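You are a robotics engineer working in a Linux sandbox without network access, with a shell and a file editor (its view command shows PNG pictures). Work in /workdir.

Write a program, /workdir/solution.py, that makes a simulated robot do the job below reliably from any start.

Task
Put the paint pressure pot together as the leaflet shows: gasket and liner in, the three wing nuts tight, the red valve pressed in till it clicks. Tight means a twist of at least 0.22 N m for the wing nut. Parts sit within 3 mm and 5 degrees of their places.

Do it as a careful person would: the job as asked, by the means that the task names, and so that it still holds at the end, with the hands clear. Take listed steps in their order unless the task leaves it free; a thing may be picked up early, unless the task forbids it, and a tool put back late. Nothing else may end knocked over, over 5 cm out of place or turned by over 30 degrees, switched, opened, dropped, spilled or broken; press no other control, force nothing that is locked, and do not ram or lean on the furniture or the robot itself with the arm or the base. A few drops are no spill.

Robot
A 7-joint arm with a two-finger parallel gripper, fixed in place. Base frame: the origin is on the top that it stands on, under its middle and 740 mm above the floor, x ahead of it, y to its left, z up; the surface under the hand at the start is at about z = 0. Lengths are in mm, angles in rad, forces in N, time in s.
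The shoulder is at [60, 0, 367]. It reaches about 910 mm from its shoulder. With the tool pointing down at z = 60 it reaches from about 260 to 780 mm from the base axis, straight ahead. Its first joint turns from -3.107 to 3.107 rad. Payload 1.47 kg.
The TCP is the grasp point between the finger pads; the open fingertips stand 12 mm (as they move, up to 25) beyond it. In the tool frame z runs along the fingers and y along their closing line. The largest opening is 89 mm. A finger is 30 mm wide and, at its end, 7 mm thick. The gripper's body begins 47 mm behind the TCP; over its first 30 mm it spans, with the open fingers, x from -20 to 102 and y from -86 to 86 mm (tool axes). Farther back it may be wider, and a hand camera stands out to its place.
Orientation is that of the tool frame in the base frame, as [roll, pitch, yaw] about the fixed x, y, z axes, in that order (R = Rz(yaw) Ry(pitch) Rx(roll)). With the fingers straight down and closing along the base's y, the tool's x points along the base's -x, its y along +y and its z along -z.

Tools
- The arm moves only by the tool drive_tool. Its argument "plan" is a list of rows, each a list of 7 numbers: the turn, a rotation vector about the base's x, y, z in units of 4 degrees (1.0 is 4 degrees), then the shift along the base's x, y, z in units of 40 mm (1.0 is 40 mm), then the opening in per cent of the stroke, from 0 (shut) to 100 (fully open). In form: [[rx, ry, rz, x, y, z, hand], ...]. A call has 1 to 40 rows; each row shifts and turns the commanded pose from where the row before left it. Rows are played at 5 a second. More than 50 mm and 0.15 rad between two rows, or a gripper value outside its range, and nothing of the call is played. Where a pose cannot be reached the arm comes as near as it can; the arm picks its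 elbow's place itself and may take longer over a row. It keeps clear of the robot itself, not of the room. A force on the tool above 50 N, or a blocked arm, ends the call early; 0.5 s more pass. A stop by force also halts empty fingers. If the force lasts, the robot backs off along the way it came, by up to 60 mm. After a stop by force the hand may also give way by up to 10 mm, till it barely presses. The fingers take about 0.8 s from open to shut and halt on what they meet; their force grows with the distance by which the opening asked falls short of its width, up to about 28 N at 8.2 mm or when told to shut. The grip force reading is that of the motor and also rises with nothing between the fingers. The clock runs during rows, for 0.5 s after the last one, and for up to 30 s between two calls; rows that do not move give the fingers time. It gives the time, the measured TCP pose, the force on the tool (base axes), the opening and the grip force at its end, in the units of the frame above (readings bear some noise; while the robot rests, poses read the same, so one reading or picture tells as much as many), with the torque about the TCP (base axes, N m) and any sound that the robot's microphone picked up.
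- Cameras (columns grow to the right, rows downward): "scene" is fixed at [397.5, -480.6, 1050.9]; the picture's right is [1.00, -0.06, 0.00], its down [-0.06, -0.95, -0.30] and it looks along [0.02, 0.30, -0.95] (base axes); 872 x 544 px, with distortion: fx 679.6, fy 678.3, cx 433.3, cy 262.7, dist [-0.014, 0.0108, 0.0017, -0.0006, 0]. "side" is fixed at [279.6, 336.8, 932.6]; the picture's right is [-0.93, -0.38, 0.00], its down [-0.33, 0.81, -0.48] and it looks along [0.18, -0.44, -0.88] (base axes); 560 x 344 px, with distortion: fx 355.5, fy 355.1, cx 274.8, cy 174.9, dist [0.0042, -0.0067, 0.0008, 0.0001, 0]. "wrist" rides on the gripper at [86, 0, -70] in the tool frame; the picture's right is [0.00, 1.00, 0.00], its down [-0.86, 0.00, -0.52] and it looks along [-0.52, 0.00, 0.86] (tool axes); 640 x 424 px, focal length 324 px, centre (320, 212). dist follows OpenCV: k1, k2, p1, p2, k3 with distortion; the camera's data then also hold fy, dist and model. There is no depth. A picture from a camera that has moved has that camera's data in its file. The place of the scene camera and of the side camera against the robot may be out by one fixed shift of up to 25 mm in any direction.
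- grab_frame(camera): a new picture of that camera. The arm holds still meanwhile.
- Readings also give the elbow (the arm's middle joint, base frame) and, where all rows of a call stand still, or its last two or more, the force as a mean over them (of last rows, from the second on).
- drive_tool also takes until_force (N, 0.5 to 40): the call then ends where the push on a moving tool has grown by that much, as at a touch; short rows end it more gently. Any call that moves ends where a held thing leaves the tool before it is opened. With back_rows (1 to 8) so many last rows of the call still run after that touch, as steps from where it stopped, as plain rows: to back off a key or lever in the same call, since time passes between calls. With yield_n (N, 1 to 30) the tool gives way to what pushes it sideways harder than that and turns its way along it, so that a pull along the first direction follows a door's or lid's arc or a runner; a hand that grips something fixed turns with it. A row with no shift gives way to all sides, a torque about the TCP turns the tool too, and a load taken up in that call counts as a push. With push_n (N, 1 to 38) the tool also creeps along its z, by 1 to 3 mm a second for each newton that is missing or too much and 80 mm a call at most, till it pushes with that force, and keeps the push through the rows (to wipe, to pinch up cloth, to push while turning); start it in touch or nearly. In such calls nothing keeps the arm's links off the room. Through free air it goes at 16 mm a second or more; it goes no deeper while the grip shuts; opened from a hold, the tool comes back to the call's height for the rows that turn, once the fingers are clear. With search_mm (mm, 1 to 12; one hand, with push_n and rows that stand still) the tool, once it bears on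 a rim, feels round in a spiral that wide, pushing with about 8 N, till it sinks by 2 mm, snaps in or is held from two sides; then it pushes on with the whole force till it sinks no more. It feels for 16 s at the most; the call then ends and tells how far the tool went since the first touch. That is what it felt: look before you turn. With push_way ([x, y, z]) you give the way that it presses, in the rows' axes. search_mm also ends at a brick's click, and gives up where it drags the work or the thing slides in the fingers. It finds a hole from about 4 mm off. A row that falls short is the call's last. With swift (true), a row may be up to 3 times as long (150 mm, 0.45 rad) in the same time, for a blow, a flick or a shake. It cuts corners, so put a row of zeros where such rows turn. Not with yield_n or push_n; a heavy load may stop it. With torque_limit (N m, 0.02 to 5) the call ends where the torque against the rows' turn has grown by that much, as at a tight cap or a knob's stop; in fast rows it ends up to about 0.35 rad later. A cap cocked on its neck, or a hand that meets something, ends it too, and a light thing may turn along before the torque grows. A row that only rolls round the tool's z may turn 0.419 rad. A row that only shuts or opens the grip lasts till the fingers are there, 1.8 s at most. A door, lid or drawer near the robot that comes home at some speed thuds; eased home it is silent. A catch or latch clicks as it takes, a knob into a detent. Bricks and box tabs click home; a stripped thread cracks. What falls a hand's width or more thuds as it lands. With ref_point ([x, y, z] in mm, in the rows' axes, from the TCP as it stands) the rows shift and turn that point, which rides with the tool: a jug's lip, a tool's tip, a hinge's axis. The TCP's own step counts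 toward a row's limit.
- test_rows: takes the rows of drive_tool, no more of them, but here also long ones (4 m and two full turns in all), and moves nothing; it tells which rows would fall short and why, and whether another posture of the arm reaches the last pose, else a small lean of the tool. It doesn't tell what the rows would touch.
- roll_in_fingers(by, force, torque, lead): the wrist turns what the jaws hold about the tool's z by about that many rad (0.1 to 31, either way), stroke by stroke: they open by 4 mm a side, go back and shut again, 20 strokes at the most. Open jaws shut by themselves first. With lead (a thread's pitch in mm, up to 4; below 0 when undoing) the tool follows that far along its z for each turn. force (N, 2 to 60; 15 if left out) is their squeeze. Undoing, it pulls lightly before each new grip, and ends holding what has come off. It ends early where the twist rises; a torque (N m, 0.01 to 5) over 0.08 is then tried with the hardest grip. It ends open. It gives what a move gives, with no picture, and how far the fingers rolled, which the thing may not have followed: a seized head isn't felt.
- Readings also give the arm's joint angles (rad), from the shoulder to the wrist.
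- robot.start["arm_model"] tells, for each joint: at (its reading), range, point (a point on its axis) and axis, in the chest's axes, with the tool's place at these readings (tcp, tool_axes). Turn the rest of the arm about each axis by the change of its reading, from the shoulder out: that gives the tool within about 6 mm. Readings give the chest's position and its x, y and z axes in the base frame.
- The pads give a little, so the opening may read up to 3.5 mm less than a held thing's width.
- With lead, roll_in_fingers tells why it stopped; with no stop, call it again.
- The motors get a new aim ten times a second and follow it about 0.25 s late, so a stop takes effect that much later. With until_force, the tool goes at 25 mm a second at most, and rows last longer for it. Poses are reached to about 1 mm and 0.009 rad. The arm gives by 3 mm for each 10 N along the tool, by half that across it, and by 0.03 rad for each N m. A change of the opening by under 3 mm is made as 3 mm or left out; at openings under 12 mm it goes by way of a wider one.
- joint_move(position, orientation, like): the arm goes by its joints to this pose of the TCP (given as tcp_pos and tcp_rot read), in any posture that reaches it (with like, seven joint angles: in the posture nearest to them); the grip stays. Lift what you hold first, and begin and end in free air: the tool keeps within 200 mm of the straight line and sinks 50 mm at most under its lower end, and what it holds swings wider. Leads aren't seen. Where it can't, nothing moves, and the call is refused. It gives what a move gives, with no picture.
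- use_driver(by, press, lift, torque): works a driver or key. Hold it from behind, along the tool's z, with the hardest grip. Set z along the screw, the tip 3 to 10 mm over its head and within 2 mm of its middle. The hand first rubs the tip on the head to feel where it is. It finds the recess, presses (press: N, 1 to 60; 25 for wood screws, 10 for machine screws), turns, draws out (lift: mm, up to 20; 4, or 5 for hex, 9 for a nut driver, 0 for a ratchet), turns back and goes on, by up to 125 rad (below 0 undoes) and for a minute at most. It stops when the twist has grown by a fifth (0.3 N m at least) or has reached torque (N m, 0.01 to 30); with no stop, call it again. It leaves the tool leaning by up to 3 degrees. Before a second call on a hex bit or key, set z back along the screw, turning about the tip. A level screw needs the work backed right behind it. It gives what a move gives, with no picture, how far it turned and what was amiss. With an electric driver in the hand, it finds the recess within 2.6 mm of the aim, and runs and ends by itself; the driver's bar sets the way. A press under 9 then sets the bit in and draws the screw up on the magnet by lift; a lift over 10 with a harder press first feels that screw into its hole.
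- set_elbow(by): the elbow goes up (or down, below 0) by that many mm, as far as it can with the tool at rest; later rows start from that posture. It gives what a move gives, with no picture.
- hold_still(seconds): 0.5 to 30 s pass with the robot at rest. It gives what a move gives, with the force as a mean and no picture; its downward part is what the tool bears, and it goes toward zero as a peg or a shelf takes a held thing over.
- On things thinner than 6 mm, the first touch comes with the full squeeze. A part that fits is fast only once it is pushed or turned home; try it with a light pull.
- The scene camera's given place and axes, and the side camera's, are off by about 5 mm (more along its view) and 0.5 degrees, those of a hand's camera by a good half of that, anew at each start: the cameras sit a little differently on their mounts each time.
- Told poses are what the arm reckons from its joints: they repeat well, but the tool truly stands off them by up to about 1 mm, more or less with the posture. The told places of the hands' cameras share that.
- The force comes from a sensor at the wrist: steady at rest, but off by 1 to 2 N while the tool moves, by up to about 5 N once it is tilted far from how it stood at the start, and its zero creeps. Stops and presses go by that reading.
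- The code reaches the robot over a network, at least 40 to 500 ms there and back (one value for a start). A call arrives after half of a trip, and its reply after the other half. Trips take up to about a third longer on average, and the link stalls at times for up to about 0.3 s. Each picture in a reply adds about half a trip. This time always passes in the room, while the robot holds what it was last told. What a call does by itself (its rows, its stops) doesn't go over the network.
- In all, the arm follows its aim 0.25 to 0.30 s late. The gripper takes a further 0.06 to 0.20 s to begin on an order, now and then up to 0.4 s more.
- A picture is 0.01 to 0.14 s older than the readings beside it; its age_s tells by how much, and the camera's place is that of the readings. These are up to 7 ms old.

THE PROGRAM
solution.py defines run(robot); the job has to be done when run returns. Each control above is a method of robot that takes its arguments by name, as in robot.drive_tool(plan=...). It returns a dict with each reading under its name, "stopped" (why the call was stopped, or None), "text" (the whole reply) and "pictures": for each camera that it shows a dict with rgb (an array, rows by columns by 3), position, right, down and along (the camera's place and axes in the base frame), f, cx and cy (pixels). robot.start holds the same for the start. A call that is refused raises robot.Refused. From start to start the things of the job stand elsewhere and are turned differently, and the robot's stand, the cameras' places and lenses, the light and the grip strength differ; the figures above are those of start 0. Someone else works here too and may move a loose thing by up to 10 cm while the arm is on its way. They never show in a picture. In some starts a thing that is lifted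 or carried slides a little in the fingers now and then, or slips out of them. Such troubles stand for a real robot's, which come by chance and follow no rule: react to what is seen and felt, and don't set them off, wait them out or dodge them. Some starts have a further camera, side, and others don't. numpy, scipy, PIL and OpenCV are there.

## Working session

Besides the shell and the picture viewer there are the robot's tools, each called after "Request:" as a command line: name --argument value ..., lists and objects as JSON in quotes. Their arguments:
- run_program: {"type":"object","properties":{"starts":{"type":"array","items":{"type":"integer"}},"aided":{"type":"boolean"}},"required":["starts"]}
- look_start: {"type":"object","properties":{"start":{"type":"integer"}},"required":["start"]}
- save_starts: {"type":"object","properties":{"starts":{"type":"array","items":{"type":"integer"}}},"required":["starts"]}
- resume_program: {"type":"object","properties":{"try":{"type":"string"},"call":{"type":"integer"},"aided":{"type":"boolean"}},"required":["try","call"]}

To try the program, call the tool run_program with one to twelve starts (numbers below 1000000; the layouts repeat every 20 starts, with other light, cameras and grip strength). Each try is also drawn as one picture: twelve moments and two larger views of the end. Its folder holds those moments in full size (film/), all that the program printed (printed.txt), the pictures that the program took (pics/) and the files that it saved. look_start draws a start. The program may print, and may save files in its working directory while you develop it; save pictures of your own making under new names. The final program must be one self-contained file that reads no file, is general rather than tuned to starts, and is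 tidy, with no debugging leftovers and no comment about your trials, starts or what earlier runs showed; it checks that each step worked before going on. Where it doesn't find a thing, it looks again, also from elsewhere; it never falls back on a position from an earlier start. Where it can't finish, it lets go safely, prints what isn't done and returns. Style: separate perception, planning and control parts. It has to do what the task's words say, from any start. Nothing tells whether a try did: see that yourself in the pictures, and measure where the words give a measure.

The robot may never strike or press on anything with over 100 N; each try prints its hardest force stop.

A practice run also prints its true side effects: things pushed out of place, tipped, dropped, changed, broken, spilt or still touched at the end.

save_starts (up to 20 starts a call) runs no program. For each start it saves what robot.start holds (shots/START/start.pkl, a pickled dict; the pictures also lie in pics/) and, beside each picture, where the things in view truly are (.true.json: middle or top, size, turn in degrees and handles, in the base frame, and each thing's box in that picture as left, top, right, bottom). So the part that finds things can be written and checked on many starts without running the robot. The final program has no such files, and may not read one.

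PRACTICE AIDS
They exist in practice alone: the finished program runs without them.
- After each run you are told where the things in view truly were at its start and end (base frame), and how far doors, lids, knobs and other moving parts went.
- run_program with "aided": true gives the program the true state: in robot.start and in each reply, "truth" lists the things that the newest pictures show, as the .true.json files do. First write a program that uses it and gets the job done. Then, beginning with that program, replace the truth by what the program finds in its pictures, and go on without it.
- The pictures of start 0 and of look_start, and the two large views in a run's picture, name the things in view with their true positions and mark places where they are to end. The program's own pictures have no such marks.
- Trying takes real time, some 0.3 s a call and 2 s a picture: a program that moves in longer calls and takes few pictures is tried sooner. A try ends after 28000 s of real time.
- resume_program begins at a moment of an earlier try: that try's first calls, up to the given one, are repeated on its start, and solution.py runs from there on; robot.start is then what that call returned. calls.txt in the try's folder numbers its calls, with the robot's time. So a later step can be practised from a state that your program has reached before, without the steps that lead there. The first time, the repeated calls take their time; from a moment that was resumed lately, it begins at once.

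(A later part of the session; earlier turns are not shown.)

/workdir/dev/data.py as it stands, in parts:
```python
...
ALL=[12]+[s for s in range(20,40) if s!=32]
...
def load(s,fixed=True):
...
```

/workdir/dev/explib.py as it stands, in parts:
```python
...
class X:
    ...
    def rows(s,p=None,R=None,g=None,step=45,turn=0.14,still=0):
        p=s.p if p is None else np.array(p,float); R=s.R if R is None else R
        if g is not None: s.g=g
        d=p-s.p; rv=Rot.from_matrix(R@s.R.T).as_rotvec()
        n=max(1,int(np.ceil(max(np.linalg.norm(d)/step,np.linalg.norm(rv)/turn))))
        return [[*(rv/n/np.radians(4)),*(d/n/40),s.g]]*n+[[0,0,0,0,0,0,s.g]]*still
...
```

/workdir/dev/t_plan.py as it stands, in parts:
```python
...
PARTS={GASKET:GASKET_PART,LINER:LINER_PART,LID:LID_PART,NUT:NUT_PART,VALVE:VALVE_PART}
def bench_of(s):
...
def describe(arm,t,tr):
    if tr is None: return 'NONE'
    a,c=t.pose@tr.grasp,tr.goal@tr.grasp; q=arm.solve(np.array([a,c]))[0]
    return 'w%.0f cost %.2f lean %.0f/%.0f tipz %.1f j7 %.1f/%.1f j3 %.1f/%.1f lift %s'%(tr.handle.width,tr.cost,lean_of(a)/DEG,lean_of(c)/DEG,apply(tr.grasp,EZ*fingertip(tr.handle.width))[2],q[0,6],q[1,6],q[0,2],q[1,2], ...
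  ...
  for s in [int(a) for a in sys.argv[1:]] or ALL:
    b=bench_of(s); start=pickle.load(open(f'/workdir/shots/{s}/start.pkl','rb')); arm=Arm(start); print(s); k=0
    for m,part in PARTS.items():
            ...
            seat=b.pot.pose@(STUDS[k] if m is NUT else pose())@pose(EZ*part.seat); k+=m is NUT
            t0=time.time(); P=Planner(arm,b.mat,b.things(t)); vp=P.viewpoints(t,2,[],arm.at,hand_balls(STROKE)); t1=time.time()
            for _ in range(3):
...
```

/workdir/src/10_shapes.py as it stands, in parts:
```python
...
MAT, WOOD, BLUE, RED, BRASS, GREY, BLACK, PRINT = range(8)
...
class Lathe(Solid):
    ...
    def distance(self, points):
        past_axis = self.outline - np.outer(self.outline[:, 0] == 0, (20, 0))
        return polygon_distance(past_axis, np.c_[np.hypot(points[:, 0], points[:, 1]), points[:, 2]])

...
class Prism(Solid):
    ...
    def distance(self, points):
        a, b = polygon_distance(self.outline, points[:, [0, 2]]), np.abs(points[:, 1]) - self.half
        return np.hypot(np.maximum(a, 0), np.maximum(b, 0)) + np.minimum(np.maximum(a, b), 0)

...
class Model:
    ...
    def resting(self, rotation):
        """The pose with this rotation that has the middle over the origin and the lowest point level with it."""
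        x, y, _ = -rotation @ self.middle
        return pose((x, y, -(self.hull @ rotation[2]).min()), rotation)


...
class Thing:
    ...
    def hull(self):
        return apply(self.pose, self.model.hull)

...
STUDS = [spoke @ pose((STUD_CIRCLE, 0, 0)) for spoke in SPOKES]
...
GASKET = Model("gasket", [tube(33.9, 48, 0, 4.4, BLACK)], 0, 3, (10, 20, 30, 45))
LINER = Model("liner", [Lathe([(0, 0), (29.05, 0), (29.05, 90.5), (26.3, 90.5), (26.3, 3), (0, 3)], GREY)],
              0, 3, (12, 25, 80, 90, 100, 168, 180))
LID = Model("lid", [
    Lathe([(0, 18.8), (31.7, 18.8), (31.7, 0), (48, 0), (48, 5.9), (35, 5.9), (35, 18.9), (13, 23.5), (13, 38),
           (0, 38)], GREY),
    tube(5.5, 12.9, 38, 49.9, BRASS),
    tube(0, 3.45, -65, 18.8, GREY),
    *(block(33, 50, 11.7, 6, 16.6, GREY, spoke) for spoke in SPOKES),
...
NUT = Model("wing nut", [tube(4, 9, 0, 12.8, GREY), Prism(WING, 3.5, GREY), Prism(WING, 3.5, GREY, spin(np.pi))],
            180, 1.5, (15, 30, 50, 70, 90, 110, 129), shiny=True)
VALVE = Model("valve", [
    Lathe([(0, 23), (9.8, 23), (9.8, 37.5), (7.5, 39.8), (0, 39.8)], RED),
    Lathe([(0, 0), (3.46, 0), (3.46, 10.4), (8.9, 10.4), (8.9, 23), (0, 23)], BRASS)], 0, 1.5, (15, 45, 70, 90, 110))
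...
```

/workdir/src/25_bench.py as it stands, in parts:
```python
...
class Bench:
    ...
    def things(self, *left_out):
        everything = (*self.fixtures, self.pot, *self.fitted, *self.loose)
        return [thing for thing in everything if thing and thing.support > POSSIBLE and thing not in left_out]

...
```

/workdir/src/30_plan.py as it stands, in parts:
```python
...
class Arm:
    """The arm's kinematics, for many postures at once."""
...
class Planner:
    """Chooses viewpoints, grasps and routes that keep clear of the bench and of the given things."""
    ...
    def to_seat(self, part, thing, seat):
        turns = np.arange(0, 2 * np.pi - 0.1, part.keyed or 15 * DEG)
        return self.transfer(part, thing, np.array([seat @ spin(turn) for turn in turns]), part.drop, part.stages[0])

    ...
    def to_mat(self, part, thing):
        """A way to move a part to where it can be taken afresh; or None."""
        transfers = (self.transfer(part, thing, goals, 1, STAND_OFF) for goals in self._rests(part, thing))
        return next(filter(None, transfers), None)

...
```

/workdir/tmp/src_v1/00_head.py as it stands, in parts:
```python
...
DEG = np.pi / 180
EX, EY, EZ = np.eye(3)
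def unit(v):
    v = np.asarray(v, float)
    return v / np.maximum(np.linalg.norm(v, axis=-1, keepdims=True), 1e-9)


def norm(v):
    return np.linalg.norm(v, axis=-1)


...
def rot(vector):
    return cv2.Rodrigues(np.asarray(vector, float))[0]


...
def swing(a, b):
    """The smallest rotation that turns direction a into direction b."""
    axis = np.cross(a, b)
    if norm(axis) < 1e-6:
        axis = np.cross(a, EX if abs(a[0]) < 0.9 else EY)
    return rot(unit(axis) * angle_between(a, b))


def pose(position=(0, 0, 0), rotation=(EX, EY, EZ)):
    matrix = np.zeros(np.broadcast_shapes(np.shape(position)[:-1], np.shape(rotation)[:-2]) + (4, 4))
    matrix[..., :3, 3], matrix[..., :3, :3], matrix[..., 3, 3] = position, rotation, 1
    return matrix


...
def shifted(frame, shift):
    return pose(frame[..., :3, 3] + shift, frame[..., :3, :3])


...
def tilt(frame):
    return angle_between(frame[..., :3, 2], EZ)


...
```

View /workdir/tmp/a.jpg

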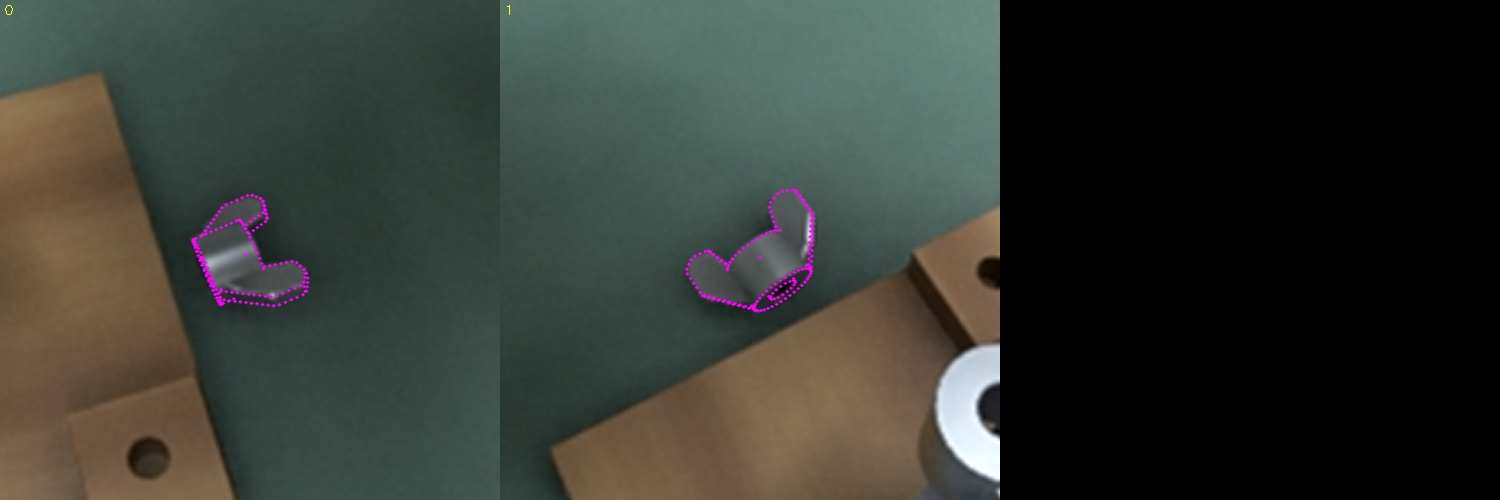

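```bash
cd /workdir/dev; sed -i 's/            t0=time.time(); P=Planner/            t.pose=b.grounded(t); t0=time.time(); P=Planner/' t_plan.py; timeout 500 python3 t_plan.py 36 | grep nut | cut -c1-170
cat > t_drop.py <<'E'
from t_plan import *
rng=np.random.default_rng(int(sys.argv[1]))
def stable(m):
    H=ConvexHull(m.points); com={NUT:9.3,LID:12,VALVE:22,LINER:39,GASKET:2.2}[m]*EZ
    up=unit(rng.normal(size=3)); P=m.points[H.vertices]-com
    for k in range(400):
        c=unit(up+rng.normal(size=(30,3))*0.05*0.99**k); h=-(c@P.T).min(1)
        if h.min()< -(P@up).min(): up=c[h.argmin()]
    return rot(EZ*rng.uniform(0,7))@swing(up,EZ)
for it in range(int(sys.argv[2])):
    s=rng.choice(ALL); b=bench_of(s); arm=Arm(pickle.load(open(f'/workdir/shots/{s}/start.pkl','rb')))
    order=[GASKET,LINER,LID,NUT,VALVE]; m=[NUT,NUT,NUT,LID,LINER,VALVE,GASKET][it%7]; part=PARTS[m]; k=0
    for t in b.loose:
        if order.index(t.model)<order.index(m):
            t.pose=b.pot.pose@(STUDS[k] if t.model is NUT else pose())@pose(EZ*PARTS[t.model].seat); k+=t.model is NUT
    t=rng.choice([t for t in b.loose if t.model is m]); seat=b.pot.pose@(STUDS[rng.integers(3)] if m is NUT else pose())@pose(EZ*part.seat); p0=t.middle
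    while True:
        p=(p0+(b.pot.middle-p0)*rng.uniform()+rng.normal(size=3)*40)*[1,1,0]; t.pose=pose(p)@m.resting(stable(m))
        if any(o.distance((p+4*EZ)[None])[0]<-3 for o in b.fixtures): t.pose=shifted(t.pose,8*EZ)
        elif b.pot.distance((p+6*EZ)[None])[0]<-3: t.pose=shifted(t.pose,12.5*EZ)
        if min(o.distance(t.hull).min() for o in b.things(t))>-0.5: break
    o='%s %d T%.0f z%.0f pot%.0f r%.0f'%(m.name.split()[-1],s,tilt(t.pose)/DEG,t.hull[:,2].min(),norm((t.middle-b.pot.middle)[:2]),norm((t.middle-arm.shoulder)[:2])); t0=time.time()
    P=Planner(arm,b.mat,b.things(t))
    for _ in range(4):
        tr=P.to_seat(part,t,seat)
        if tr: o+=' | SEAT '+describe(arm,t,tr).split('tipz')[0]; break
        tr=P.to_mat(part,t); o+=' | MAT '+describe(arm,t,tr).split('tipz')[0]
        if not tr: break
        t.pose=tr.goal; o+='T%.0f'%(tilt(t.pose)/DEG)
        if tilt(t.pose)<30*DEG: t.pose=pose(t.middle*[1,1,0])
    print(o,'%.0fs'%(time.time()-t0),flush=True)
E
(timeout 500 python3 t_drop.py 1 35 > ../tmp/o1 2>&1 & timeout 500 python3 t_drop.py 2 35 > ../tmp/o2 2>&1; wait); cat ../tmp/o1 ../tmp/o2 | sort -s -k1,1
```

```text
   nut vp [15.  0.] 0.3s 3.7s w37 cost 5.72 lean 10/90 tipz 15.5 j7 0.4/-2.7 j3 -0.0/0.1 lift [ 0.  0. 42.]
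   nut vp [0. 0.] 0.2s 0.7s w18 cost 0.19 lean 0/0 tipz 2.5 j7 1.0/0.3 j3 -0.0/0.0 lift [ 0.  0. 48.]
   nut vp [0. 0.] 0.3s 0.9s w18 cost 0.17 lean 0/0 tipz 2.5 j7 0.3/-0.2 j3 -0.0/0.0 lift [ 0.  0. 42.]
gasket 27 T0 z8 pot238 r211 | SEAT w18 cost 0.22 lean 10/10  1s
gasket 25 T180 z0 pot127 r304 | MAT NONE 0s
gasket 29 T180 z0 pot131 r258 | MAT NONE 0s
gasket 22 T180 z0 pot156 r394 | MAT NONE 0s
gasket 30 T180 z8 pot131 r294 | MAT NONE 0s
gasket 26 T180 z0 pot137 r270 | MAT NONE 0s
gasket 31 T0 z0 pot140 r426 | SEAT w18 cost 1.02 lean 0/0  1s
gasket 30 T180 z8 pot140 r251 | MAT NONE 0s
gasket 23 T0 z0 pot125 r279 | SEAT w18 cost 1.03 lean 0/0  1s
gasket 33 T180 z8 pot340 r277 | MAT NONE 0s
lid 25 T56 z8 pot224 r590 | SEAT w26 cost 0.54 lean 36/20  1s
lid 29 T56 z0 pot147 r488 | SEAT w26 cost 0.60 lean 27/30  1s
lid 30 T134 z0 pot119 r501 | SEAT w21 cost 5.63 lean 55/80  2s
lid 34 T133 z8 pot156 r449 | MAT w7 cost 2.60 lean 33/44 T56 | SEAT w26 cost 0.49 lean 26/30  4s
lid 33 T180 z0 pot176 r624 | MAT w7 cost 4.10 lean 60/65 T56 | SEAT w26 cost 0.57 lean 36/20  3s
lid 22 T133 z8 pot225 r724 | MAT w7 cost 3.00 lean 18/65 T56 | SEAT w26 cost 0.52 lean 26/30  4s
lid 33 T134 z0 pot138 r596 | MAT w7 cost 2.55 lean 36/46 T56 | SEAT w26 cost 0.57 lean 36/20  4s
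lid 27 T56 z8 pot187 r617 | SEAT w26 cost 0.52 lean 27/30  1s
lid 30 T133 z0 pot115 r497 | MAT w7 cost 2.44 lean 33/44 T56 | SEAT w26 cost 0.49 lean 26/30  4s
lid 38 T133 z8 pot141 r465 | MAT w7 cost 2.54 lean 36/46 T56 | SEAT w26 cost 1.10 lean 16/40  4s
liner 23 T90 z0 pot124 r375 | SEAT w58 cost 1.52 lean 45/45  1s
liner 34 T180 z8 pot215 r330 | MAT w58 cost 1.55 lean 45/45 T90 | SEAT w58 cost 1.52 lean 45/45  3s
liner 26 T90 z0 pot123 r276 | SEAT w58 cost 2.61 lean 33/75  2s
liner 24 T90 z-0 pot138 r304 | SEAT w58 cost 2.86 lean 21/75  2s
liner 26 T90 z0 pot131 r328 | SEAT w58 cost 1.72 lean 47/45  1s
liner 35 T90 z0 pot133 r372 | SEAT w58 cost 2.23 lean 30/60  1s
liner 37 T90 z0 pot170 r433 | SEAT w58 cost 2.00 lean 33/60  2s
liner 36 T90 z8 pot227 r299 | SEAT w58 cost 1.65 lean 47/45  1s
liner 33 T90 z8 pot227 r372 | SEAT w58 cost 1.72 lean 47/45  1s
liner 29 T0 z0 pot113 r344 | SEAT w58 cost 0.03 lean 0/0  1s
nut 28 T129 z0 pot87 r228 | MAT NONE 11s
nut 39 T90 z13 pot55 r384 | MAT w22 cost 7.08 lean 57/57 T90 | SEAT w37 cost 4.08 lean 20/70  20s
nut 36 T90 z8 pot248 r567 | SEAT w37 cost 3.62 lean 43/50  2s
nut 34 T90 z8 pot259 r490 | MAT w22 cost 4.46 lean 6/6 T90 | SEAT w37 cost 5.51 lean 20/70  18s
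nut 24 T90 z8 pot217 r658 | MAT w22 cost 4.45 lean 6/6 T90 | SEAT w37 cost 5.45 lean 10/80  17s
nut 24 T0 z0 pot147 r550 | SEAT w18 cost 0.16 lean 0/0  1s
nut 22 T90 z8 pot195 r586 | SEAT w37 cost 5.92 lean 10/90  4s
nut 28 T129 z0 pot315 r521 | SEAT w37 cost 5.52 lean 59/70  2s
nut 36 T90 z8 pot172 r496 | SEAT w37 cost 4.06 lean 30/60  3s
nut 31 T129 z0 pot168 r656 | SEAT w37 cost 4.24 lean 69/60  2s
nut 30 T0 z0 pot159 r511 | SEAT w37 cost 1.08 lean 0/0  2s
nut 21 T90 z0 pot284 r577 | MAT NONE 14s
nut 33 T0 z8 pot300 r638 | SEAT w18 cost 0.19 lean 0/0  1s
nut 25 T90 z0 pot91 r378 | MAT w22 cost 4.48 lean 3/3 T90 | SEAT w37 cost 3.82 lean 40/50  17s
nut 24 T129 z0 pot151 r563 | SEAT w37 cost 5.26 lean 39/90  2s
nut 36 T90 z12 pot56 r302 | MAT NONE 18s
nut 24 T90 z0 pot198 r551 | SEAT w37 cost 2.57 lean 50/40  1s
nut 39 T90 z8 pot188 r552 | SEAT w37 cost 4.70 lean 20/70  3s
nut 25 T90 z8 pot291 r642 | SEAT w37 cost 5.96 lean 10/90  4s
nut 36 T90 z8 pot152 r488 | SEAT w37 cost 5.84 lean 10/90  4s
nut 31 T129 z12 pot57 r542 | MAT NONE 12s
nut 12 T0 z8 pot214 r505 | SEAT w18 cost 0.19 lean 0/0  1s
nut 31 T129 z8 pot180 r620 | MAT w37 cost 2.22 lean 1/1 T129 | SEAT w37 cost 5.34 lean 39/90  8s
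nut 24 T90 z-0 pot131 r548 | SEAT w37 cost 3.11 lean 30/60  2s
nut 27 T90 z0 pot97 r498 | MAT w22 cost 4.63 lean 13/13 T90 | SEAT w37 cost 4.38 lean 40/50  19s
nut 23 T129 z0 pot151 r497 | MAT NONE 8s
nut 38 T129 z8 pot272 r572 | MAT NONE 9s
nut 35 T129 z-0 pot105 r385 | SEAT w37 cost 4.92 lean 49/80  2s
nut 25 T129 z0 pot173 r455 | SEAT w37 cost 4.44 lean 49/80  1s
nut 38 T0 z0 pot128 r479 | SEAT w18 cost 0.16 lean 0/0  1s
valve 21 T86 z0 pot90 r283 | MAT w20 cost 1.67 lean 16/10 T88 | SEAT w20 cost 1.83 lean 48/40  9s
valve 35 T86 z0 pot140 r378 | SEAT w20 cost 2.68 lean 4/90  3s
valve 25 T86 z0 pot193 r565 | MAT w20 cost 1.05 lean 14/14 T88 | SEAT w20 cost 2.44 lean 18/70  7s
valve 23 T86 z0 pot201 r430 | SEAT w20 cost 2.03 lean 36/50  1s
valve 35 T86 z0 pot114 r370 | SEAT w20 cost 2.16 lean 46/40  1s
valve 29 T86 z8 pot255 r544 | SEAT w20 cost 2.84 lean 6/80  2s
valve 12 T86 z8 pot362 r689 | MAT NONE 10s
valve 27 T86 z0 pot182 r550 | SEAT w20 cost 1.99 lean 46/40  1s
valve 33 T86 z0 pot145 r562 | SEAT w20 cost 2.08 lean 16/70  2s
valve 31 T86 z12 pot63 r515 | SEAT w20 cost 1.32 lean 38/50  1s
```

Request:
run_program --starts '[16,12,7,0]' --aided true

```text
start 16: the program ran to its end; ended at 955 s after 390 calls; force stops 0; side effects: none; picture: runs/020_start16/film.png
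truly, at the start (base frame, mm): blue pressure pot middle [390.0, -129.0, 68.0], turned -79.0 degrees; black gasket middle [236.0, 79.0, 20.0], turned -38.0 degrees; white liner cup middle [311.0, 242.0, 49.0], turned 135.0 degrees; pot lid middle [600.0, -208.0, 70.0], turned -26.0 degrees; red relief valve middle [561.0, -83.0, 20.0], turned 135.0 degrees; wing nut middle [681.0, -327.0, 8.0], turned -135.0 degrees; wing nut middle [543.0, -326.0, 20.0], turned -104.0 degrees; wing nut middle [572.0, -367.0, 20.0], turned 110.0 degrees; lid board middle [571.0, -263.0, 39.0], turned -49.0 degrees
truly, at the end (base frame, mm): blue pressure pot middle [399.0, -130.0, 68.0], turned -72.0 degrees; black gasket middle [400.0, -129.0, 95.0], turned -3.0 degrees; white liner cup middle [400.0, -130.0, 64.0], turned 65.0 degrees; pot lid middle [409.0, -127.0, 89.0], turned -72.0 degrees; red relief valve middle [561.0, -83.0, 20.0], turned 135.0 degrees; wing nut middle [681.0, -327.0, 8.0], turned -135.0 degrees; wing nut middle [356.0, -91.0, 131.0], turned 150.0 degrees; wing nut middle [387.0, -187.0, 131.0], turned 27.0 degrees; paint pot leaflet middle [599.0, 158.0, 133.0], turned -50.0 degrees; gasket board middle [264.0, 115.0, 9.0], turned -38.0 degrees
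134 w976] place 4v wing nut [486.7 149.5  11. ] T91.4 Y62 s0.31 | err [ 144.8  227.8 -120.3] T0 Y142.0
[301 668s c174 w1074] place_pot True 2v pot [ 389.4 -127.8    0. ] T0.0 Y40 s0.84 | err [-0.6  0.2  0. ] T0 Y-80.0
[301 668s c177 w1077] place 2v wing nut [ 344.3 -106.7   33.8] T84.9 Y26 s0.31 | err [ -3.6 -33.4 -96.2] T0 Y142.0
[308 683s c178 w1096] place_pot True 4v pot [ 389.4 -127.8    0. ] T0.0 Y40 s0.84 | err [-0.6  0.2  0. ] T0 Y-80.0
[308 683s c185 w1106] place 4v wing nut [ 399.8 -261.5   30. ] T89.7 Y175 s0.26 | err [  30.7  -67.  -100.9] T0 Y27.0
[314 700s c196 w1135] place 0v wing nut [532.7 378.1  40.6] T98.8 Y140 s0.00 | err [171.9 454.8 -92.2] T0 Y142.0
[314 700s c198 w1136] place 0v wing nut [247.7 619.6  -3.6] T0.0 Y5 s0.00 | err [-104.3  703.6 -123. ] T0 Y142.0
[322 740s c212 w1185] place_pot True 2v pot [ 389.2 -127.6    0. ] T0.0 Y40 s0.84 | err [-0.8  0.4  0. ] T0 Y-80.0
[322 740s c215 w1188] place 2v wing nut [567.3  54.5   5.2] T48.1 Y151 s0.33 | err [ 217.5  130.1 -118.1] T0 Y142.0
[329 754s c231 w1218] place 4v wing nut [563.1  56.6   0. ] T0.0 Y137 s0.24 | err [ 211.1  140.6 -119.4] T0 Y142.0
[337 782s c233 w1238] place_pot True 2v pot [ 389.5 -127.6    0. ] T0.0 Y40 s0.84 | err [-0.5  0.4  0. ] T0 Y-80.0
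[337 782s c236 w1241] place 2v wing nut [374.2 -83.5 107.7] T61.9 Y114 s0.44 | err [ 14.3  -6.  -17.9] T0 Y142.0
[341 791s c237 w1250] place_pot True 4v pot [ 389.4 -127.5    0. ] T0.0 Y40 s0.84 | err [-0.6  0.5  0. ] T0 Y-80.0
[341 791s c243 w1256] place 4v wing nut [374.4 -83.2 108.4] T62.3 Y115 s0.37 | err [ 14.5  -5.8 -17.2] T0 Y142.0
[353 810s c255 w1283] place 0v wing nut [ 663.4 -344.    -4.5] T0.0 Y5 s0.00 | err [-17.6 -17.   -0.9] T90 Y-135.0
[362 836s c265 w1309] place 2v wing nut [414.6 225.3  16.5] T6.4 Y107 s0.37 | err [  61.4  308.8 -103. ] T0 Y142.0
[368 857s c277 w1331] place 4v wing nut [407.2 227.4  16.3] T67.2 Y150 s0.34 | err [  63.7  317.8 -110.2] T0 Y142.0
[381 918s c314 w1407] place_pot True 2v pot [ 389.7 -127.5    0. ] T0.0 Y40 s0.84 | err [-0.3  0.5  0. ] T0 Y-80.0
[381 918s c317 w1410] place 2v wing nut [ 338.  -125.8   44.5] T89.1 Y62 s0.38 | err [ -3.7 -47.3 -86.3] T0 Y142.0
[388 938s c321 w1429] place_pot True 4v pot [ 389.6 -127.6    0. ] T0.0 Y40 s0.84 | err [-9.4  2.4  0. ] T0 Y-72.0
[388 938s c329 w1436] place 4v wing nut [ 342.5 -151.4   52.1] T90.5 Y0 s0.32 | err [-13.9 -48.8 -79. ] T0 Y150.0
Stopped, as no wing nut is to be seen. Not done: the wing nuts, the valve.
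[390 955s c329 w1447] end

start 12: the program ran to its end; ended at 1306 s after 576 calls; force stops 0; side effects: none; picture: runs/020_start12/film.png
truly, at the start (base frame, mm): blue pressure pot middle [392.0, -53.0, 68.0], turned 163.0 degrees; black gasket middle [214.0, 104.0, 20.0], turned -38.0 degrees; white liner cup middle [380.0, 336.0, 46.0], turned 117.0 degrees; pot lid middle [585.0, 12.0, 58.0], turned -177.0 degrees; red relief valve middle [757.0, -256.0, 20.0], turned -146.0 degrees; wing nut middle [591.0, -458.0, 12.0], turned -6.0 degrees; wing nut middle [544.0, -315.0, 12.0], turned 2.0 degrees; wing nut middle [623.0, -327.0, 20.0], turned 21.0 degrees; lid board middle [629.0, -227.0, 39.0], turned -45.0 degrees; paint pot leaflet middle [625.0, 183.0, 133.0], turned -47.0 degrees
truly, at the end (base frame, mm): blue pressure pot middle [391.0, -53.0, 68.0], turned 161.0 degrees; black gasket middle [391.0, -54.0, 94.0], turned -57.0 degrees; white liner cup middle [392.0, -52.0, 64.0], turned 84.0 degrees; pot lid middle [384.0, -46.0, 89.0], turned 41.0 degrees; red relief valve middle [390.0, -53.0, 156.0], turned -150.0 degrees; wing nut middle [373.0, -108.0, 130.0], turned -23.0 degrees; wing nut middle [353.0, -9.0, 130.0], turned -124.0 degrees; wing nut middle [448.0, -41.0, 130.0], turned 9.0 degrees; paint pot leaflet middle [625.0, 183.0, 133.0], turned -47.0 degrees; lid board middle [629.0, -227.0, 39.0], turned -45.0 degrees
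162.0
[488 1148s c133 w1899] place 2v wing nut [352.6  -9.9 119.1] T0.0 Y57 s0.64 | err [-0.4  0.1  0.7] T0 Y-123.0
[494 1162s c133 w1918]   ! drive_tool ['stopped in row 8: the torque grew by the amount asked; the commanded pose is now the measured one']
[497 1166s c133 w1927] tighten (-1.03:-0.01) -0.65!-0.08 -0.63:0.51
[502 1174s c134 w1938] place_pot True 2v pot [391.  -52.8   0. ] T0.0 Y42 s0.83 | err [0.  0.2 0. ] T0 Y162.0
[502 1174s c135 w1938] place 2v wing nut [ 372.5 -108.1  119.3] T0.0 Y157 s0.70 | err [-0.5 -0.1  0.9] T0 Y-23.0
[507 1187s c135 w1960]   ! drive_tool ['stopped in row 8: the torque grew by the amount asked; the commanded pose is now the measured one']
[510 1192s c135 w1970] tighten (0.09:-0.01) 0.47!-0.08 0.49:0.73
[515 1200s c136 w1980] place_pot True 2v pot [391.  -52.8   0. ] T0.0 Y41 s0.83 | err [-0.   0.2  0. ] T0 Y161.0
[515 1200s c137 w1981] place 2v wing nut [447.7 -41.3 119.2] T0.0 Y15 s0.70 | err [-0.3 -0.3  0.8] T0 Y14.0
[521 1215s c138 w1996]   ! drive_tool ['stopped in row 8: the torque grew by the amount asked; the commanded pose is now the measured one']
[525 1221s c138 w2006] tighten (-0.36:-0.01) 0.05!-0.19 0.08:0.24 0.13:0.31
Done: the wing nuts.
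[531 1230s c139 w2019] place 2v valve [ 756.1 -255.9    0.5] T0.0 Y2 s0.80 | err [-0.9  0.1  0.5] T0 Y-146.0
[531 1230s c140 w2020] to_seat w20 cost 0.07 lean 10/10 tipz 21.1 lift [ 0.  0. 42.] goal [391.  -52.8 137. ]
[538 1244s c140 w2034] take w 19.5 f 27.8
[542 1250s c141 w2045] see_in_hand d [0.3 0.4 0.6] r [0.5 1.7 1.5] w19.5 valve [391.7 -52.7 156.7] T1.8 Y-5 s0.79 | err [-1.   0.3 -0.3] T0 Y-151.0
[542 1250s c141 w2045] place_pot True 1v pot [391.1 -53.    0. ] T0.0 Y41 s0.83 | err [0.1 0.  0. ] T0 Y161.0
[546 1257s c141 w2055] move False left [ 0.2 -0.3 11. ] F [-0.5, -0.4, -1.1]
[548 1259s c141 w2060] move False left [-0.  -0.2 11.3] F [-0.6, -0.4, -0.6]
[552 1264s c141 w2071] move False left [ 0.2  0.1 10.6] F [1.0, -1.2, -1.0]
[555 1269s c141 w2079] move False left [-0.3 -0.6 11. ] F [-0.5, -0.5, -0.9]
[559 1274s c141 w2091] move False left [0.1 0.2 4.4] F [0.3, 0.3, -1.3]
[566 1284s c142 w2106] place_pot True 2v pot [391.2 -52.7   0. ] T0.0 Y41 s0.83 | err [0.2 0.3 0. ] T0 Y161.0
[566 1284s c142 w2107] place 2v valve [390.  -53.3 137.7] T0.0 Y-10 s0.83 | err [ 0.  -0.3  0.7] T0 Y-150.0
[572 1298s c142 w2123]   ! drive_tool ['heard: snap']
[572 1298s c142 w2123] move False left [ 0.7  0.1 20.5] F [0.1, -0.2, -0.2]
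Done: the valve.
[576 1306s c142 w2130] end

start 7: the program ran to its end; ended at 1497 s after 721 calls; force stops 0; side effects: none; picture: runs/020_start7/film.png
truly, at the start (base frame, mm): blue pressure pot middle [468.0, 135.0, 68.0], turned -13.0 degrees; black gasket middle [180.0, 196.0, 20.0], turned -33.0 degrees; white liner cup middle [259.0, 312.0, 54.0], turned -91.0 degrees; pot lid middle [766.0, 277.0, 50.0], turned 144.0 degrees; red relief valve middle [542.0, 16.0, 20.0], turned 164.0 degrees; wing nut middle [853.0, 50.0, 12.0], turned 164.0 degrees; wing nut middle [711.0, 117.0, 20.0], turned 101.0 degrees; wing nut middle [759.0, 62.0, 12.0], turned 78.0 degrees
truly, at the end (base frame, mm): blue pressure pot middle [465.0, 134.0, 68.0], turned -13.0 degrees; black gasket middle [465.0, 133.0, 94.0], turned 165.0 degrees; white liner cup middle [466.0, 135.0, 64.0], turned -133.0 degrees; pot lid middle [473.0, 126.0, 89.0], turned -133.0 degrees; red relief valve middle [466.0, 133.0, 156.0], turned -141.0 degrees; wing nut middle [410.0, 117.0, 130.0], turned 145.0 degrees; wing nut middle [479.0, 190.0, 130.0], turned 168.0 degrees; wing nut middle [508.0, 94.0, 130.0], turned -79.0 degrees; lid board middle [709.0, 192.0, 39.0], turned 1.0 degrees; paint pot leaflet middle [394.0, 489.0, 133.0], turned -1.0 degrees; gasket board middle [205.0, 233.0, 9.0], turned -33.0 degrees
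28] tighten (-1.05:0.00) 1.72:0.02 -1.25:0.01 1.70:-0.02 -1.26:0.01 0.53!-0.20 0.56:0.20 0.61:0.24 0.66:0.24 0.70:0.29 0.76:0.30 0.80:0.29 0.85:0.32
[644 1361s c148 w2238] place_pot True 2v pot [464.7 134.4  -0. ] T0.0 Y107 s0.82 | err [-1.3  0.4 -0. ] T0 Y-13.0
[644 1361s c148 w2238] place 2v wing nut [409.2 117.6 118.5] T0.0 Y171 s0.73 | err [-0.8  0.6  0.1] T0 Y171.0
[651 1378s c148 w2263]   ! drive_tool ['stopped in row 10: the torque grew by the amount asked; the commanded pose is now the measured one']
[657 1385s c148 w2279] tighten (0.48:0.01) 1.13!-0.14 1.16:0.26 1.21:0.32 1.25:0.24 1.31:0.36
[662 1394s c150 w2289] place_pot True 2v pot [464.7 134.3  -0. ] T0.0 Y107 s0.82 | err [-0.3  0.3 -0. ] T0 Y-13.0
[662 1394s c151 w2290] place 2v wing nut [507.   94.7 118. ] T0.0 Y106 s0.68 | err [-1.   0.7 -0.4] T0 Y-74.0
[667 1408s c151 w2308]   ! drive_tool ['stopped in row 8: the torque grew by the amount asked; the commanded pose is now the measured one']
[671 1413s c151 w2320] tighten (-1.62:0.01) -1.24!-0.24 -1.21:0.18 -1.17:0.45
[676 1420s c152 w2330] place_pot True 2v pot [464.5 134.   -0. ] T0.0 Y106 s0.82 | err [-0.5 -0.  -0. ] T0 Y-13.0
[676 1420s c153 w2331] place 2v wing nut [477.9 190.7 118.5] T0.0 Y174 s0.67 | err [-1.1  0.7  0.1] T0 Y173.0
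[681 1433s c153 w2346]   ! drive_tool ['stopped in row 8: the torque grew by the amount asked; the commanded pose is now the measured one']
[685 1438s c154 w2358] tighten (0.56:0.01) 0.94!-0.21 0.97:0.26 1.01:0.33
Done: the wing nuts.
[691 1447s c155 w2369] place 2v valve [541.   16.7   0. ] T0.0 Y6 s0.85 | err [-1.   0.7  0. ] T0 Y164.0
[691 1447s c156 w2370] to_seat w20 cost 0.01 lean 0/0 tipz 21.0 lift [ 0.  0. 42.] goal [464.5 134.  137. ]
[698 1459s c156 w2379] take w 20.0 f 27.5
[701 1462s c156 w2384] see_in_hand d [ 0.1 -0.5  0.2] r [ 0.2 -0.5  0.7] w20.0 valve [463.7 134.8 157.4] T0.6 Y61 s0.79 | err [-1.1  0.8  0.4] T1 Y-141.0
[701 1462s c156 w2384] place_pot True 1v pot [464.8 134.2  -0. ] T0.0 Y106 s0.82 | err [-0.2  0.2 -0. ] T0 Y-13.0
[704 1468s c156 w2393] move False left [ 0.4 -0.3  2.6] F [0.8, 0.1, 1.4]
[711 1479s c158 w2405] place_pot True 2v pot [464.4 134.3  -0. ] T0.0 Y107 s0.82 | err [-0.6  0.3 -0. ] T0 Y-13.0
[711 1479s c158 w2405] place 2v valve [464.8 133.5 136.7] T0.0 Y65 s0.78 | err [-1.2  0.5 -0.3] T0 Y-141.0
[717 1490s c158 w2417]   ! drive_tool ['heard: snap']
[717 1490s c158 w2417] move False left [ 0.2 -0.3 20.9] F [0.0, -0.1, 1.3]
Done: the valve.
[721 1497s c158 w2424] end

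start 0: the program ran to its end; ended at 1284 s after 628 calls; force stops 2, the hardest at 50 N; side effects: none; picture: runs/020_start0/film.png
truly, at the start (base frame, mm): blue pressure pot middle [475.0, -151.0, 68.0], turned -3.0 degrees; black gasket middle [283.0, 136.0, 20.0], turned -57.0 degrees; white liner cup middle [305.0, -96.0, 46.0], turned 152.0 degrees; pot lid middle [713.0, -247.0, 70.0], turned -32.0 degrees; red relief valve middle [568.0, -270.0, 20.0], turned 96.0 degrees; wing nut middle [779.0, -321.0, 20.0], turned 147.0 degrees; wing nut middle [643.0, -335.0, 20.0], turned -160.0 degrees; wing nut middle [704.0, -386.0, 20.0], turned 33.0 degrees; paint pot leaflet middle [732.0, 47.0, 133.0], turned -50.0 degrees
truly, at the end (base frame, mm): blue pressure pot middle [473.0, -151.0, 68.0], turned -4.0 degrees; black gasket middle [473.0, -151.0, 94.0], turned -51.0 degrees; white liner cup middle [473.0, -151.0, 64.0], turned 161.0 degrees; pot lid middle [474.0, -142.0, 89.0], turned -4.0 degrees; red relief valve middle [473.0, -152.0, 156.0], turned 114.0 degrees; wing nut middle [477.0, -93.0, 130.0], turned 125.0 degrees; wing nut middle [521.0, -184.0, 130.0], turned 142.0 degrees; wing nut middle [421.0, -176.0, 130.0], turned -121.0 degrees; lid board middle [667.0, -317.0, 39.0], turned -36.0 degrees
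est at 50 N']
[604 1248s c241 w2126]   ! drive_tool ['stops so far: 2, the hardest at 50 N']
[605 1249s c241 w2127]   ! drive_tool ['stops so far: 2, the hardest at 50 N']
[605 1249s c241 w2127] take w 20.0 f 27.5
[606 1251s c242 w2129]   ! joint_move ['stops so far: 2, the hardest at 50 N']
[607 1253s c242 w2132]   ! joint_move ['stops so far: 2, the hardest at 50 N']
[608 1253s c242 w2133] see_in_hand d [-0.3  0.3  0.2] r [ 0.6  1.2 -0.8] w20.0 valve [ 472.3 -152.   156.7] T1.2 Y-3 s0.80 | err [-1.1 -0.2 -0.3] T1 Y111.0
[608 1253s c242 w2133] place_pot True 1v pot [ 472.2 -151.     0. ] T0.0 Y116 s0.80 | err [-0.8  0.   0. ] T0 Y-4.0
[609 1255s c242 w2136]   ! drive_tool ['stops so far: 2, the hardest at 50 N']
[610 1256s c242 w2137]   ! drive_tool ['stops so far: 2, the hardest at 50 N']
[611 1259s c242 w2141]   ! drive_tool ['stops so far: 2, the hardest at 50 N']
[611 1259s c242 w2141] move False left [ 0.3 -0.8  2.9] F [0.0, -0.2, 0.3]
[612 1260s c242 w2143]   ! drive_tool ['stops so far: 2, the hardest at 50 N']
[613 1261s c242 w2144]   ! drive_tool ['stops so far: 2, the hardest at 50 N']
[614 1263s c242 w2146]   ! drive_tool ['stops so far: 2, the hardest at 50 N']
[615 1264s c242 w2147]   ! joint_move ['stops so far: 2, the hardest at 50 N']
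[617 1267s c242 w2150]   ! joint_move ['stops so far: 2, the hardest at 50 N']
[618 1267s c243 w2152] place_pot True 2v pot [ 471.9 -151.2    0. ] T0.0 Y116 s0.80 | err [-1.1 -0.2  0. ] T0 Y-4.0
[618 1267s c243 w2152] place 2v valve [ 472.2 -152.2  137.4] T0.0 Y6 s0.84 | err [-0.8 -0.2  0.4] T0 Y114.0
[619 1269s c243 w2155]   ! drive_tool ['stops so far: 2, the hardest at 50 N']
[620 1272s c243 w2158]   ! joint_move ['stops so far: 2, the hardest at 50 N']
[621 1273s c243 w2159]   ! drive_tool ['stops so far: 2, the hardest at 50 N']
[622 1274s c243 w2160]   ! drive_tool ['stops so far: 2, the hardest at 50 N']
[623 1275s c243 w2161]   ! drive_tool ['stops so far: 2, the hardest at 50 N']
[624 1278s c243 w2167]   ! drive_tool ['heard: snap', 'stops so far: 2, the hardest at 50 N']
[624 1278s c243 w2167] move False left [ 0.9 -1.1 20.6] F [0.1, -0.2, -0.4]
[625 1279s c243 w2169]   ! drive_tool ['stops so far: 2, the hardest at 50 N']
Done: the valve.
[626 1280s c243 w2170]   ! drive_tool ['stops so far: 2, the hardest at 50 N']
[627 1281s c243 w2171]   ! drive_tool ['stops so far: 2, the hardest at 50 N']
[628 1284s c243 w2175]   ! joint_move ['stops so far: 2, the hardest at 50 N']
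[628 1284s c243 w2175] end
```

```bash
cd /workdir; python3 - <<'E'
import pickle,numpy as np,collections
s,log=pickle.load(open('runs/020_start12/log.pkl','rb'))
t=0; rows=[]
for i,(n,k,o) in enumerate(log):
    if isinstance(o,str): continue
    dt=o.get('time_s',t)-t; t+=dt; rows.append((i,n,dt,o['wall'],len(k.get('plan',[])),'torque_limit' in k))
for a in range(0,576,48):
    r=[x for x in rows[a:a+48] if x[1]!='grab_frame']; g=[x[3] for x in rows[a:a+48] if x[1]=='grab_frame']
    print(a,'sim %.0f wall %.0f'%(sum(x[2] for x in r),sum(x[3] for x in r)),'pics',len(g),'%.0f'%sum(g))
print([(x[4],round(x[2],1),round(x[3])) for x in rows if x[5]][:16])
E
grep -v 'stops so far' runs/020_start0/printed.txt | grep -v place_pot | cut -c1-170 | sed -n '1,12p;30,110p'; grep 'stopped' runs/020_start0/printed.txt | grep -v 'torque grew' | cut -c1-300
```

```text
0 sim 107 wall 95 pics 15 25
48 sim 89 wall 124 pics 10 19
96 sim 113 wall 125 pics 11 16
144 sim 93 wall 91 pics 12 15
192 sim 97 wall 104 pics 9 12
240 sim 139 wall 149 pics 8 10
288 sim 142 wall 210 pics 13 18
336 sim 114 wall 118 pics 10 13
384 sim 137 wall 247 pics 6 7
432 sim 112 wall 344 pics 2 3
480 sim 92 wall 112 pics 8 13
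528 sim 71 wall 98 pics 4 6
[(15, 5.1, 6), (20, 5.7, 9), (20, 5.9, 7), (20, 5.9, 7), (20, 6.0, 7), (20, 5.9, 7), (20, 5.7, 7), (20, 6.2, 8), (20, 6.0, 7), (20, 5.7, 8), (20, 5.8, 11), (13, 4.6, 9), (17, 5.5, 7), (20, 5.9, 9), (20, 6.2, 13), (20, 5.7, 13)]
[28 38s c23 w83] survey cam [-0.3 -2.6  2.4] [ 0.1 -0.3 -0.4]
   leaflet [729.5  49.1   0. ] T0.0 Y-51 s0.70 
   lid board [ 687.  -287.3    0. ] T0.0 Y-32 s0.87 
   gasket board [319.5 160.3  -0. ] T0.0 Y-57 s0.81 
   pot [ 474.  -150.9    0. ] T0.0 Y117 s0.80 
   gasket [282.1 135.9  17.1] T0.1 Y3 s0.85 
   liner [304.1 -96.3   0.4] T0.0 Y5 s0.90 
   lid [ 706.5 -254.9   78.3] T0.1 Y88 s0.88 
   valve [ 568.2 -269.9    0.1] T1.4 Y4 s0.75 
   wing nut [ 703.5 -385.8    8.3] T0.8 Y33 s0.79 
   wing nut [ 642.4 -335.1    7.9] T0.5 Y20 s0.77 
   wing nut [240.1 114.6  22.1] T109.8 Y110 s0.42 
Done: the liner.
[94 149s c32 w292] place 2v lid [ 706.8 -255.    77.7] T0.0 Y88 s0.74 | err [-1.   0.5 -0.3] T0 Y-32.0
[94 149s c33 w293] to_seat w26 cost 0.00 lean 0/0 tipz 27.0 lift [ 0.  0. 78.] goal [ 474. -151.   97.]
[101 162s c33 w309] take w 26.0 f 28.3
Trying again: the arm finds no clear way.
[102 167s c34 w318] move False left [ 0.4 -0.3 11.7] F [-0.1, -0.1, -2.7]
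[111 180s c35 w337] place 2v lid [ 706.7 -255.5   78.1] T0.0 Y88 s0.74 | err [-1.  -0.   0.1] T0 Y-32.0
[111 180s c36 w337] to_seat w26 cost 0.01 lean 0/0 tipz 27.0 lift [ 0.  0. 78.] goal [ 474. -151.   97.]
[117 192s c36 w355] take w 26.0 f 27.5
Trying again: the arm finds no clear way.
[118 198s c37 w365] move False left [-0.2 -0.4 12.8] F [0.1, -0.1, -1.5]
[127 210s c39 w379] place 2v lid [ 706.3 -256.3   77.8] T0.0 Y88 s0.73 | err [-0.4  0.2 -0.2] T0 Y-32.0
[127 210s c40 w380] to_seat w26 cost 0.01 lean 0/0 tipz 27.0 lift [ 0.  0. 78.] goal [ 474. -151.   97.]
[133 223s c40 w392] take w 25.5 f 27.7
Trying again: the arm finds no clear way.
[134 228s c41 w399] move False left [ 0.3 -0.3 12.8] F [0.3, -0.2, -2.4]
[143 240s c43 w415] place 2v lid [ 706.8 -256.3   77.7] T0.0 Y88 s0.73 | err [-1.   0.2 -0.3] T0 Y-32.0
[143 240s c44 w416] to_seat w26 cost 0.01 lean 0/0 tipz 27.0 lift [ 0.  0. 78.] goal [ 474. -151.   97.]
[149 254s c44 w428] take w 25.5 f 27.8
Trying again: the arm finds no clear way.
[150 259s c45 w438] move False left [ 0.  -0.2 12.7] F [-0.3, 0.0, -2.5]
[159 272s c46 w452] place 2v lid [ 706.6 -256.5   77.8] T0.0 Y88 s0.75 | err [-0.1 -0.  -0.2] T0 Y-32.0
[159 272s c47 w453] to_seat w26 cost 0.02 lean 0/0 tipz 27.0 lift [ 0.  0. 78.] goal [ 474. -151.   97.]
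[165 282s c47 w463] take w 25.5 f 28.2
Trying again: the arm finds no clear way.
[166 288s c48 w470] move False left [ 0.4 -0.2 12.8] F [0.1, -0.1, -2.4]
[175 299s c49 w482] place 2v lid [ 706.2 -257.2   77.8] T0.0 Y88 s0.74 | err [-0.6  0.4 -0.2] T0 Y-32.0
[175 299s c50 w483] to_seat w26 cost 0.04 lean 0/0 tipz 27.0 lift [ 0.  0. 78.] goal [ 474. -151.   97.]
[181 310s c50 w491] take w 25.5 f 28.1
Trying again: the arm finds no clear way.
[182 316s c51 w499] move False left [ 0.4  0.2 12.9] F [0.1, -0.2, -2.4]
[191 327s c53 w513] place 2v lid [ 706.3 -256.7   77.6] T0.0 Y88 s0.74 | err [-0.4 -0.2 -0.4] T0 Y-32.0
[191 327s c54 w514] to_seat w26 cost 0.06 lean 10/10 tipz 27.2 lift [ 0.  0. 78.] goal [ 474. -151.   97.]
[197 340s c54 w527] take w 26.0 f 27.7
[200 344s c54 w536] see_in_hand d [-0.1  0.3 -0.4] r [-0.2  0.5  0.4] w26.0 lid [ 473.4 -151.6  217.6] T0.5 Y116 s0.71 | err [-0.9 -0.6 -0.4] T0 Y-4.0
[205 351s c55 w547] see_in_hand d [-0.3  0.1  0.4] r [-0.1 -0.3 -0. ] w26.0 lid [ 473.3 -150.9  144.8] T0.4 Y116 s0.73 | err [-1.2  0.1 -0.2] T0 Y-4.0
[209 358s c55 w557] move False left [ 0.4 -0.3  2.8] F [0.4, -0.3, -2.6]
[216 366s c58 w570] place 2v lid [ 474.4 -151.4   97. ] T0.0 Y117 s0.70 | err [-1.1 -0.4 -0. ] T0 Y-3.0
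Done: the lid.
[221 378s c60 w583] place 2v wing nut [ 703.4 -386.     8. ] T0.0 Y34 s0.77 | err [-0.6  0.  -0.4] T0 Y33.0
[221 378s c63 w587] to_seat w18 cost 1.15 lean 20/20 tipz 7.0 lift [ 0.  0. 42.] goal [ 422.2 -177.2  126.5]
[224 385s c64 w594] still_there NO
Trying again: the wing nut has moved.
[231 393s c66 w607] place 2v wing nut [ 685.1 -334.3    8. ] T0.0 Y21 s0.78 | err [-0.9 -0.3 -0.4] T0 Y21.0
[237 406s c68 w621] place 4v wing nut [ 685.2 -334.4    8. ] T0.0 Y21 s0.79 | err [-0.8 -0.4 -0.4] T0 Y21.0
[237 406s c69 w622] to_seat w18 cost 0.43 lean 10/10 tipz 4.0 lift [ 0.  0. 66.] goal [ 422.2 -177.2  126.5]
[244 418s c69 w637] take w 17.2 f 27.8
[248 423s c70 w647] see_in_hand d [ 0.1  0.3 -0.2] r [ 0.1 -1.8  0.6] w17.2 wing nut [ 421.5 -177.3  145.1] T1.7 Y-49 s0.65 | err [-1.2  0.5 -0.3] T0 Y-48.0
[250 427s c70 w654] move False left [0.4 0.2 2.6] F [0.4, -0.5, -0.2]
[257 435s c71 w665] place 2v wing nut [ 422.2 -177.4  126.2] T0.0 Y-51 s0.77 | err [-0.8 -0.4 -0.2] T0 Y-51.0
[279 515s c74 w790] place 2v wing nut [ 421.2 -176.8  119.6] T0.0 Y175 s0.68 | err [-0.8  0.2  0.2] T0 Y175.0
[286 526s c75 w801] place 2v wing nut [ 642.3 -335.1    8. ] T0.0 Y20 s0.78 | err [-0.7 -0.1 -0.4] T0 Y-160.0
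[286 526s c76 w802] to_seat w18 cost 0.19 lean 0/0 tipz 2.5 lift [ 0.  0. 42.] goal [ 521.6 -182.7  126.5]
[293 538s c76 w814] take w 17.2 f 27.9
[296 542s c77 w820] see_in_hand d [ 0.6  0.2 -0.5] r [0.2 1.6 2. ] w17.2 wing nut [ 523.  -184.1  145.7] T1.4 Y-20 s0.47 | err [-0.3  0.   0.3] T0 Y162.0
[298 546s c77 w827] move False left [0.2 0.3 3. ] F [0.1, 0.1, -0.1]
[305 555s c79 w839] place 2v wing nut [ 521.5 -183.3  126.7] T0.0 Y-12 s0.75 | err [-0.5 -0.3  0.3] T0 Y167.0
[332 642s c83 w1008] place 2v wing nut [ 521.  -183.9  118.9] T0.0 Y73 s0.70 | err [-1.   0.1 -0.5] T0 Y-107.0
[362 684s c90 w1073] place 2v wing nut [ 754.7 -357.2    7.6] T0.0 Y145 s0.76 | err [-1.3 -0.2 -0.8] T0 Y144.0
[369 698s c106 w1112] place 4v wing nut [ 754.7 -357.2    7.7] T0.0 Y145 s0.48 | err [-3.3 -4.2 -0.7] T0 Y143.0
[380 759s c150 w1222] place 2v wing nut [ 472.5 -203.7   33. ] T64.8 Y45 s0.32 | err [-50.4  -9.3 -93. ] T0 Y-107.0
[387 775s c160 w1245] place 4v wing nut [ 465.  -206.7   43.5] T70.0 Y23 s0.29 | err [ 45.2 -19.  -83.5] T0 Y175.0
[411 820s c179 w1296] place 2v wing nut [ 756.7 -351.2    8. ] T0.0 Y10 s0.47 | err [-1.3 -0.2 -0.4] T0 Y143.0
[418 838s c192 w1320] place 4v wing nut [ 756.9 -351.3    8.2] T0.0 Y11 s0.43 | err [-1.1 -0.3 -0.2] T0 Y143.0
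[424 864s c198 w1340] place 2v wing nut [ 876.2 -214.3    6.7] T69.2 Y148 s0.39 | err [127.2 142.7  -9.2] T0 Y143.0
[428 877s c208 w1360] place 4v wing nut [ 756.9 -351.2    8.2] T0.0 Y143 s0.63 | err [-1.1 -0.2 -0.2] T0 Y143.0
[436 898s c211 w1380] place 4v wing nut [ 757.2 -351.2    8.4] T0.0 Y143 s0.69 | err [-0.8 -0.2 -0. ] T0 Y143.0
[436 898s c218 w1388] to_seat w4 cost 2.82 lean 30/30 tipz 17.5 lift [ 0.  0. 48.] goal [476.9 -93.4 126.5]
[445 921s c219 w1404] take w 4.0 f 25.6
[449 926s c219 w1411] see_in_hand d [-0.8 -0.  -0.3] r [0.  0.7 0. ] w4.0 wing nut [476.2 -93.5 144.7] T1.0 Y161 s0.23 | err [-0.9  0.6  0.3] T0 Y161.0
[451 929s c219 w1415] move False left [ 0.4 -0.2 10.8] F [0.2, -0.2, -0.7]
[455 933s c219 w1420] move False left [ 0.9  0.5 11.1] F [0.2, -0.4, -0.7]
[459 938s c219 w1427] move False left [1.4 0.6 3.1] F [0.3, -1.0, -0.8]
[467 949s c221 w1439] place 2v wing nut [476.9 -93.6 126.2] T0.0 Y161 s0.76 | err [-1.1  0.4 -0.2] T0 Y161.0
[489 1029s c223 w1597] place 2v wing nut [476.1 -93.4 119.6] T0.0 Y-142 s0.69 | err [-0.9 -0.4  0.2] T0 Y38.0
[493 1037s c225 w1606] place 2v wing nut [ 420.6 -177.   119.7] T0.0 Y176 s0.68 | err [-0.4  0.   0.3] T0 Y175.0
[512 1084s c225 w1755] tighten (0.42:0.01) (-0.17:0.00) (0.11:0.00) (-0.40:0.00) 1.83:0.03 -1.27:-0.01 1.83:0.17 -1.26:-0.01 -1.24!-0.18 -1.21:0.22 -1.16:0.30 -1.11:0.38
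[517 1090s c229 w1767] place 2v wing nut [ 520.6 -183.5  119.5] T0.0 Y74 s0.69 | err [-0.4 -0.5  0.1] T0 Y-106.0
[530 1119s c229 w1867] tighten (-1.65:-0.01) 0.16!-0.23 0.18:0.24 0.23:0.27 0.27:0.30 0.32:0.27 0.36:0.30 0.41:0.32
[535 1126s c231 w1877] place 2v wing nut [476.3 -93.3 119.7] T0.0 Y38 s0.67 | err [-0.7 -0.3  0.3] T0 Y38.0
[550 1164s c231 w1987] tighten (-0.88:0.00) 1.78:0.03 -1.26:-0.01 0.77!-0.12 0.80:0.21 0.85:0.29 0.90:0.17 0.95:0.32
[353 672s c87 w1056]   ! joint_move ['stops so far: 1, the hardest at 50 N', 'stopped: the force on the tool passed its limit at 50 N (the readings are from after the stop); the commanded pose is now the measured one']
[355 675s c87 w1058]   ! joint_move ['stops so far: 2, the hardest at 50 N', 'stopped: the force on the tool passed its limit at 50 N (the readings are from after the stop); the commanded pose is now the measured one']
```

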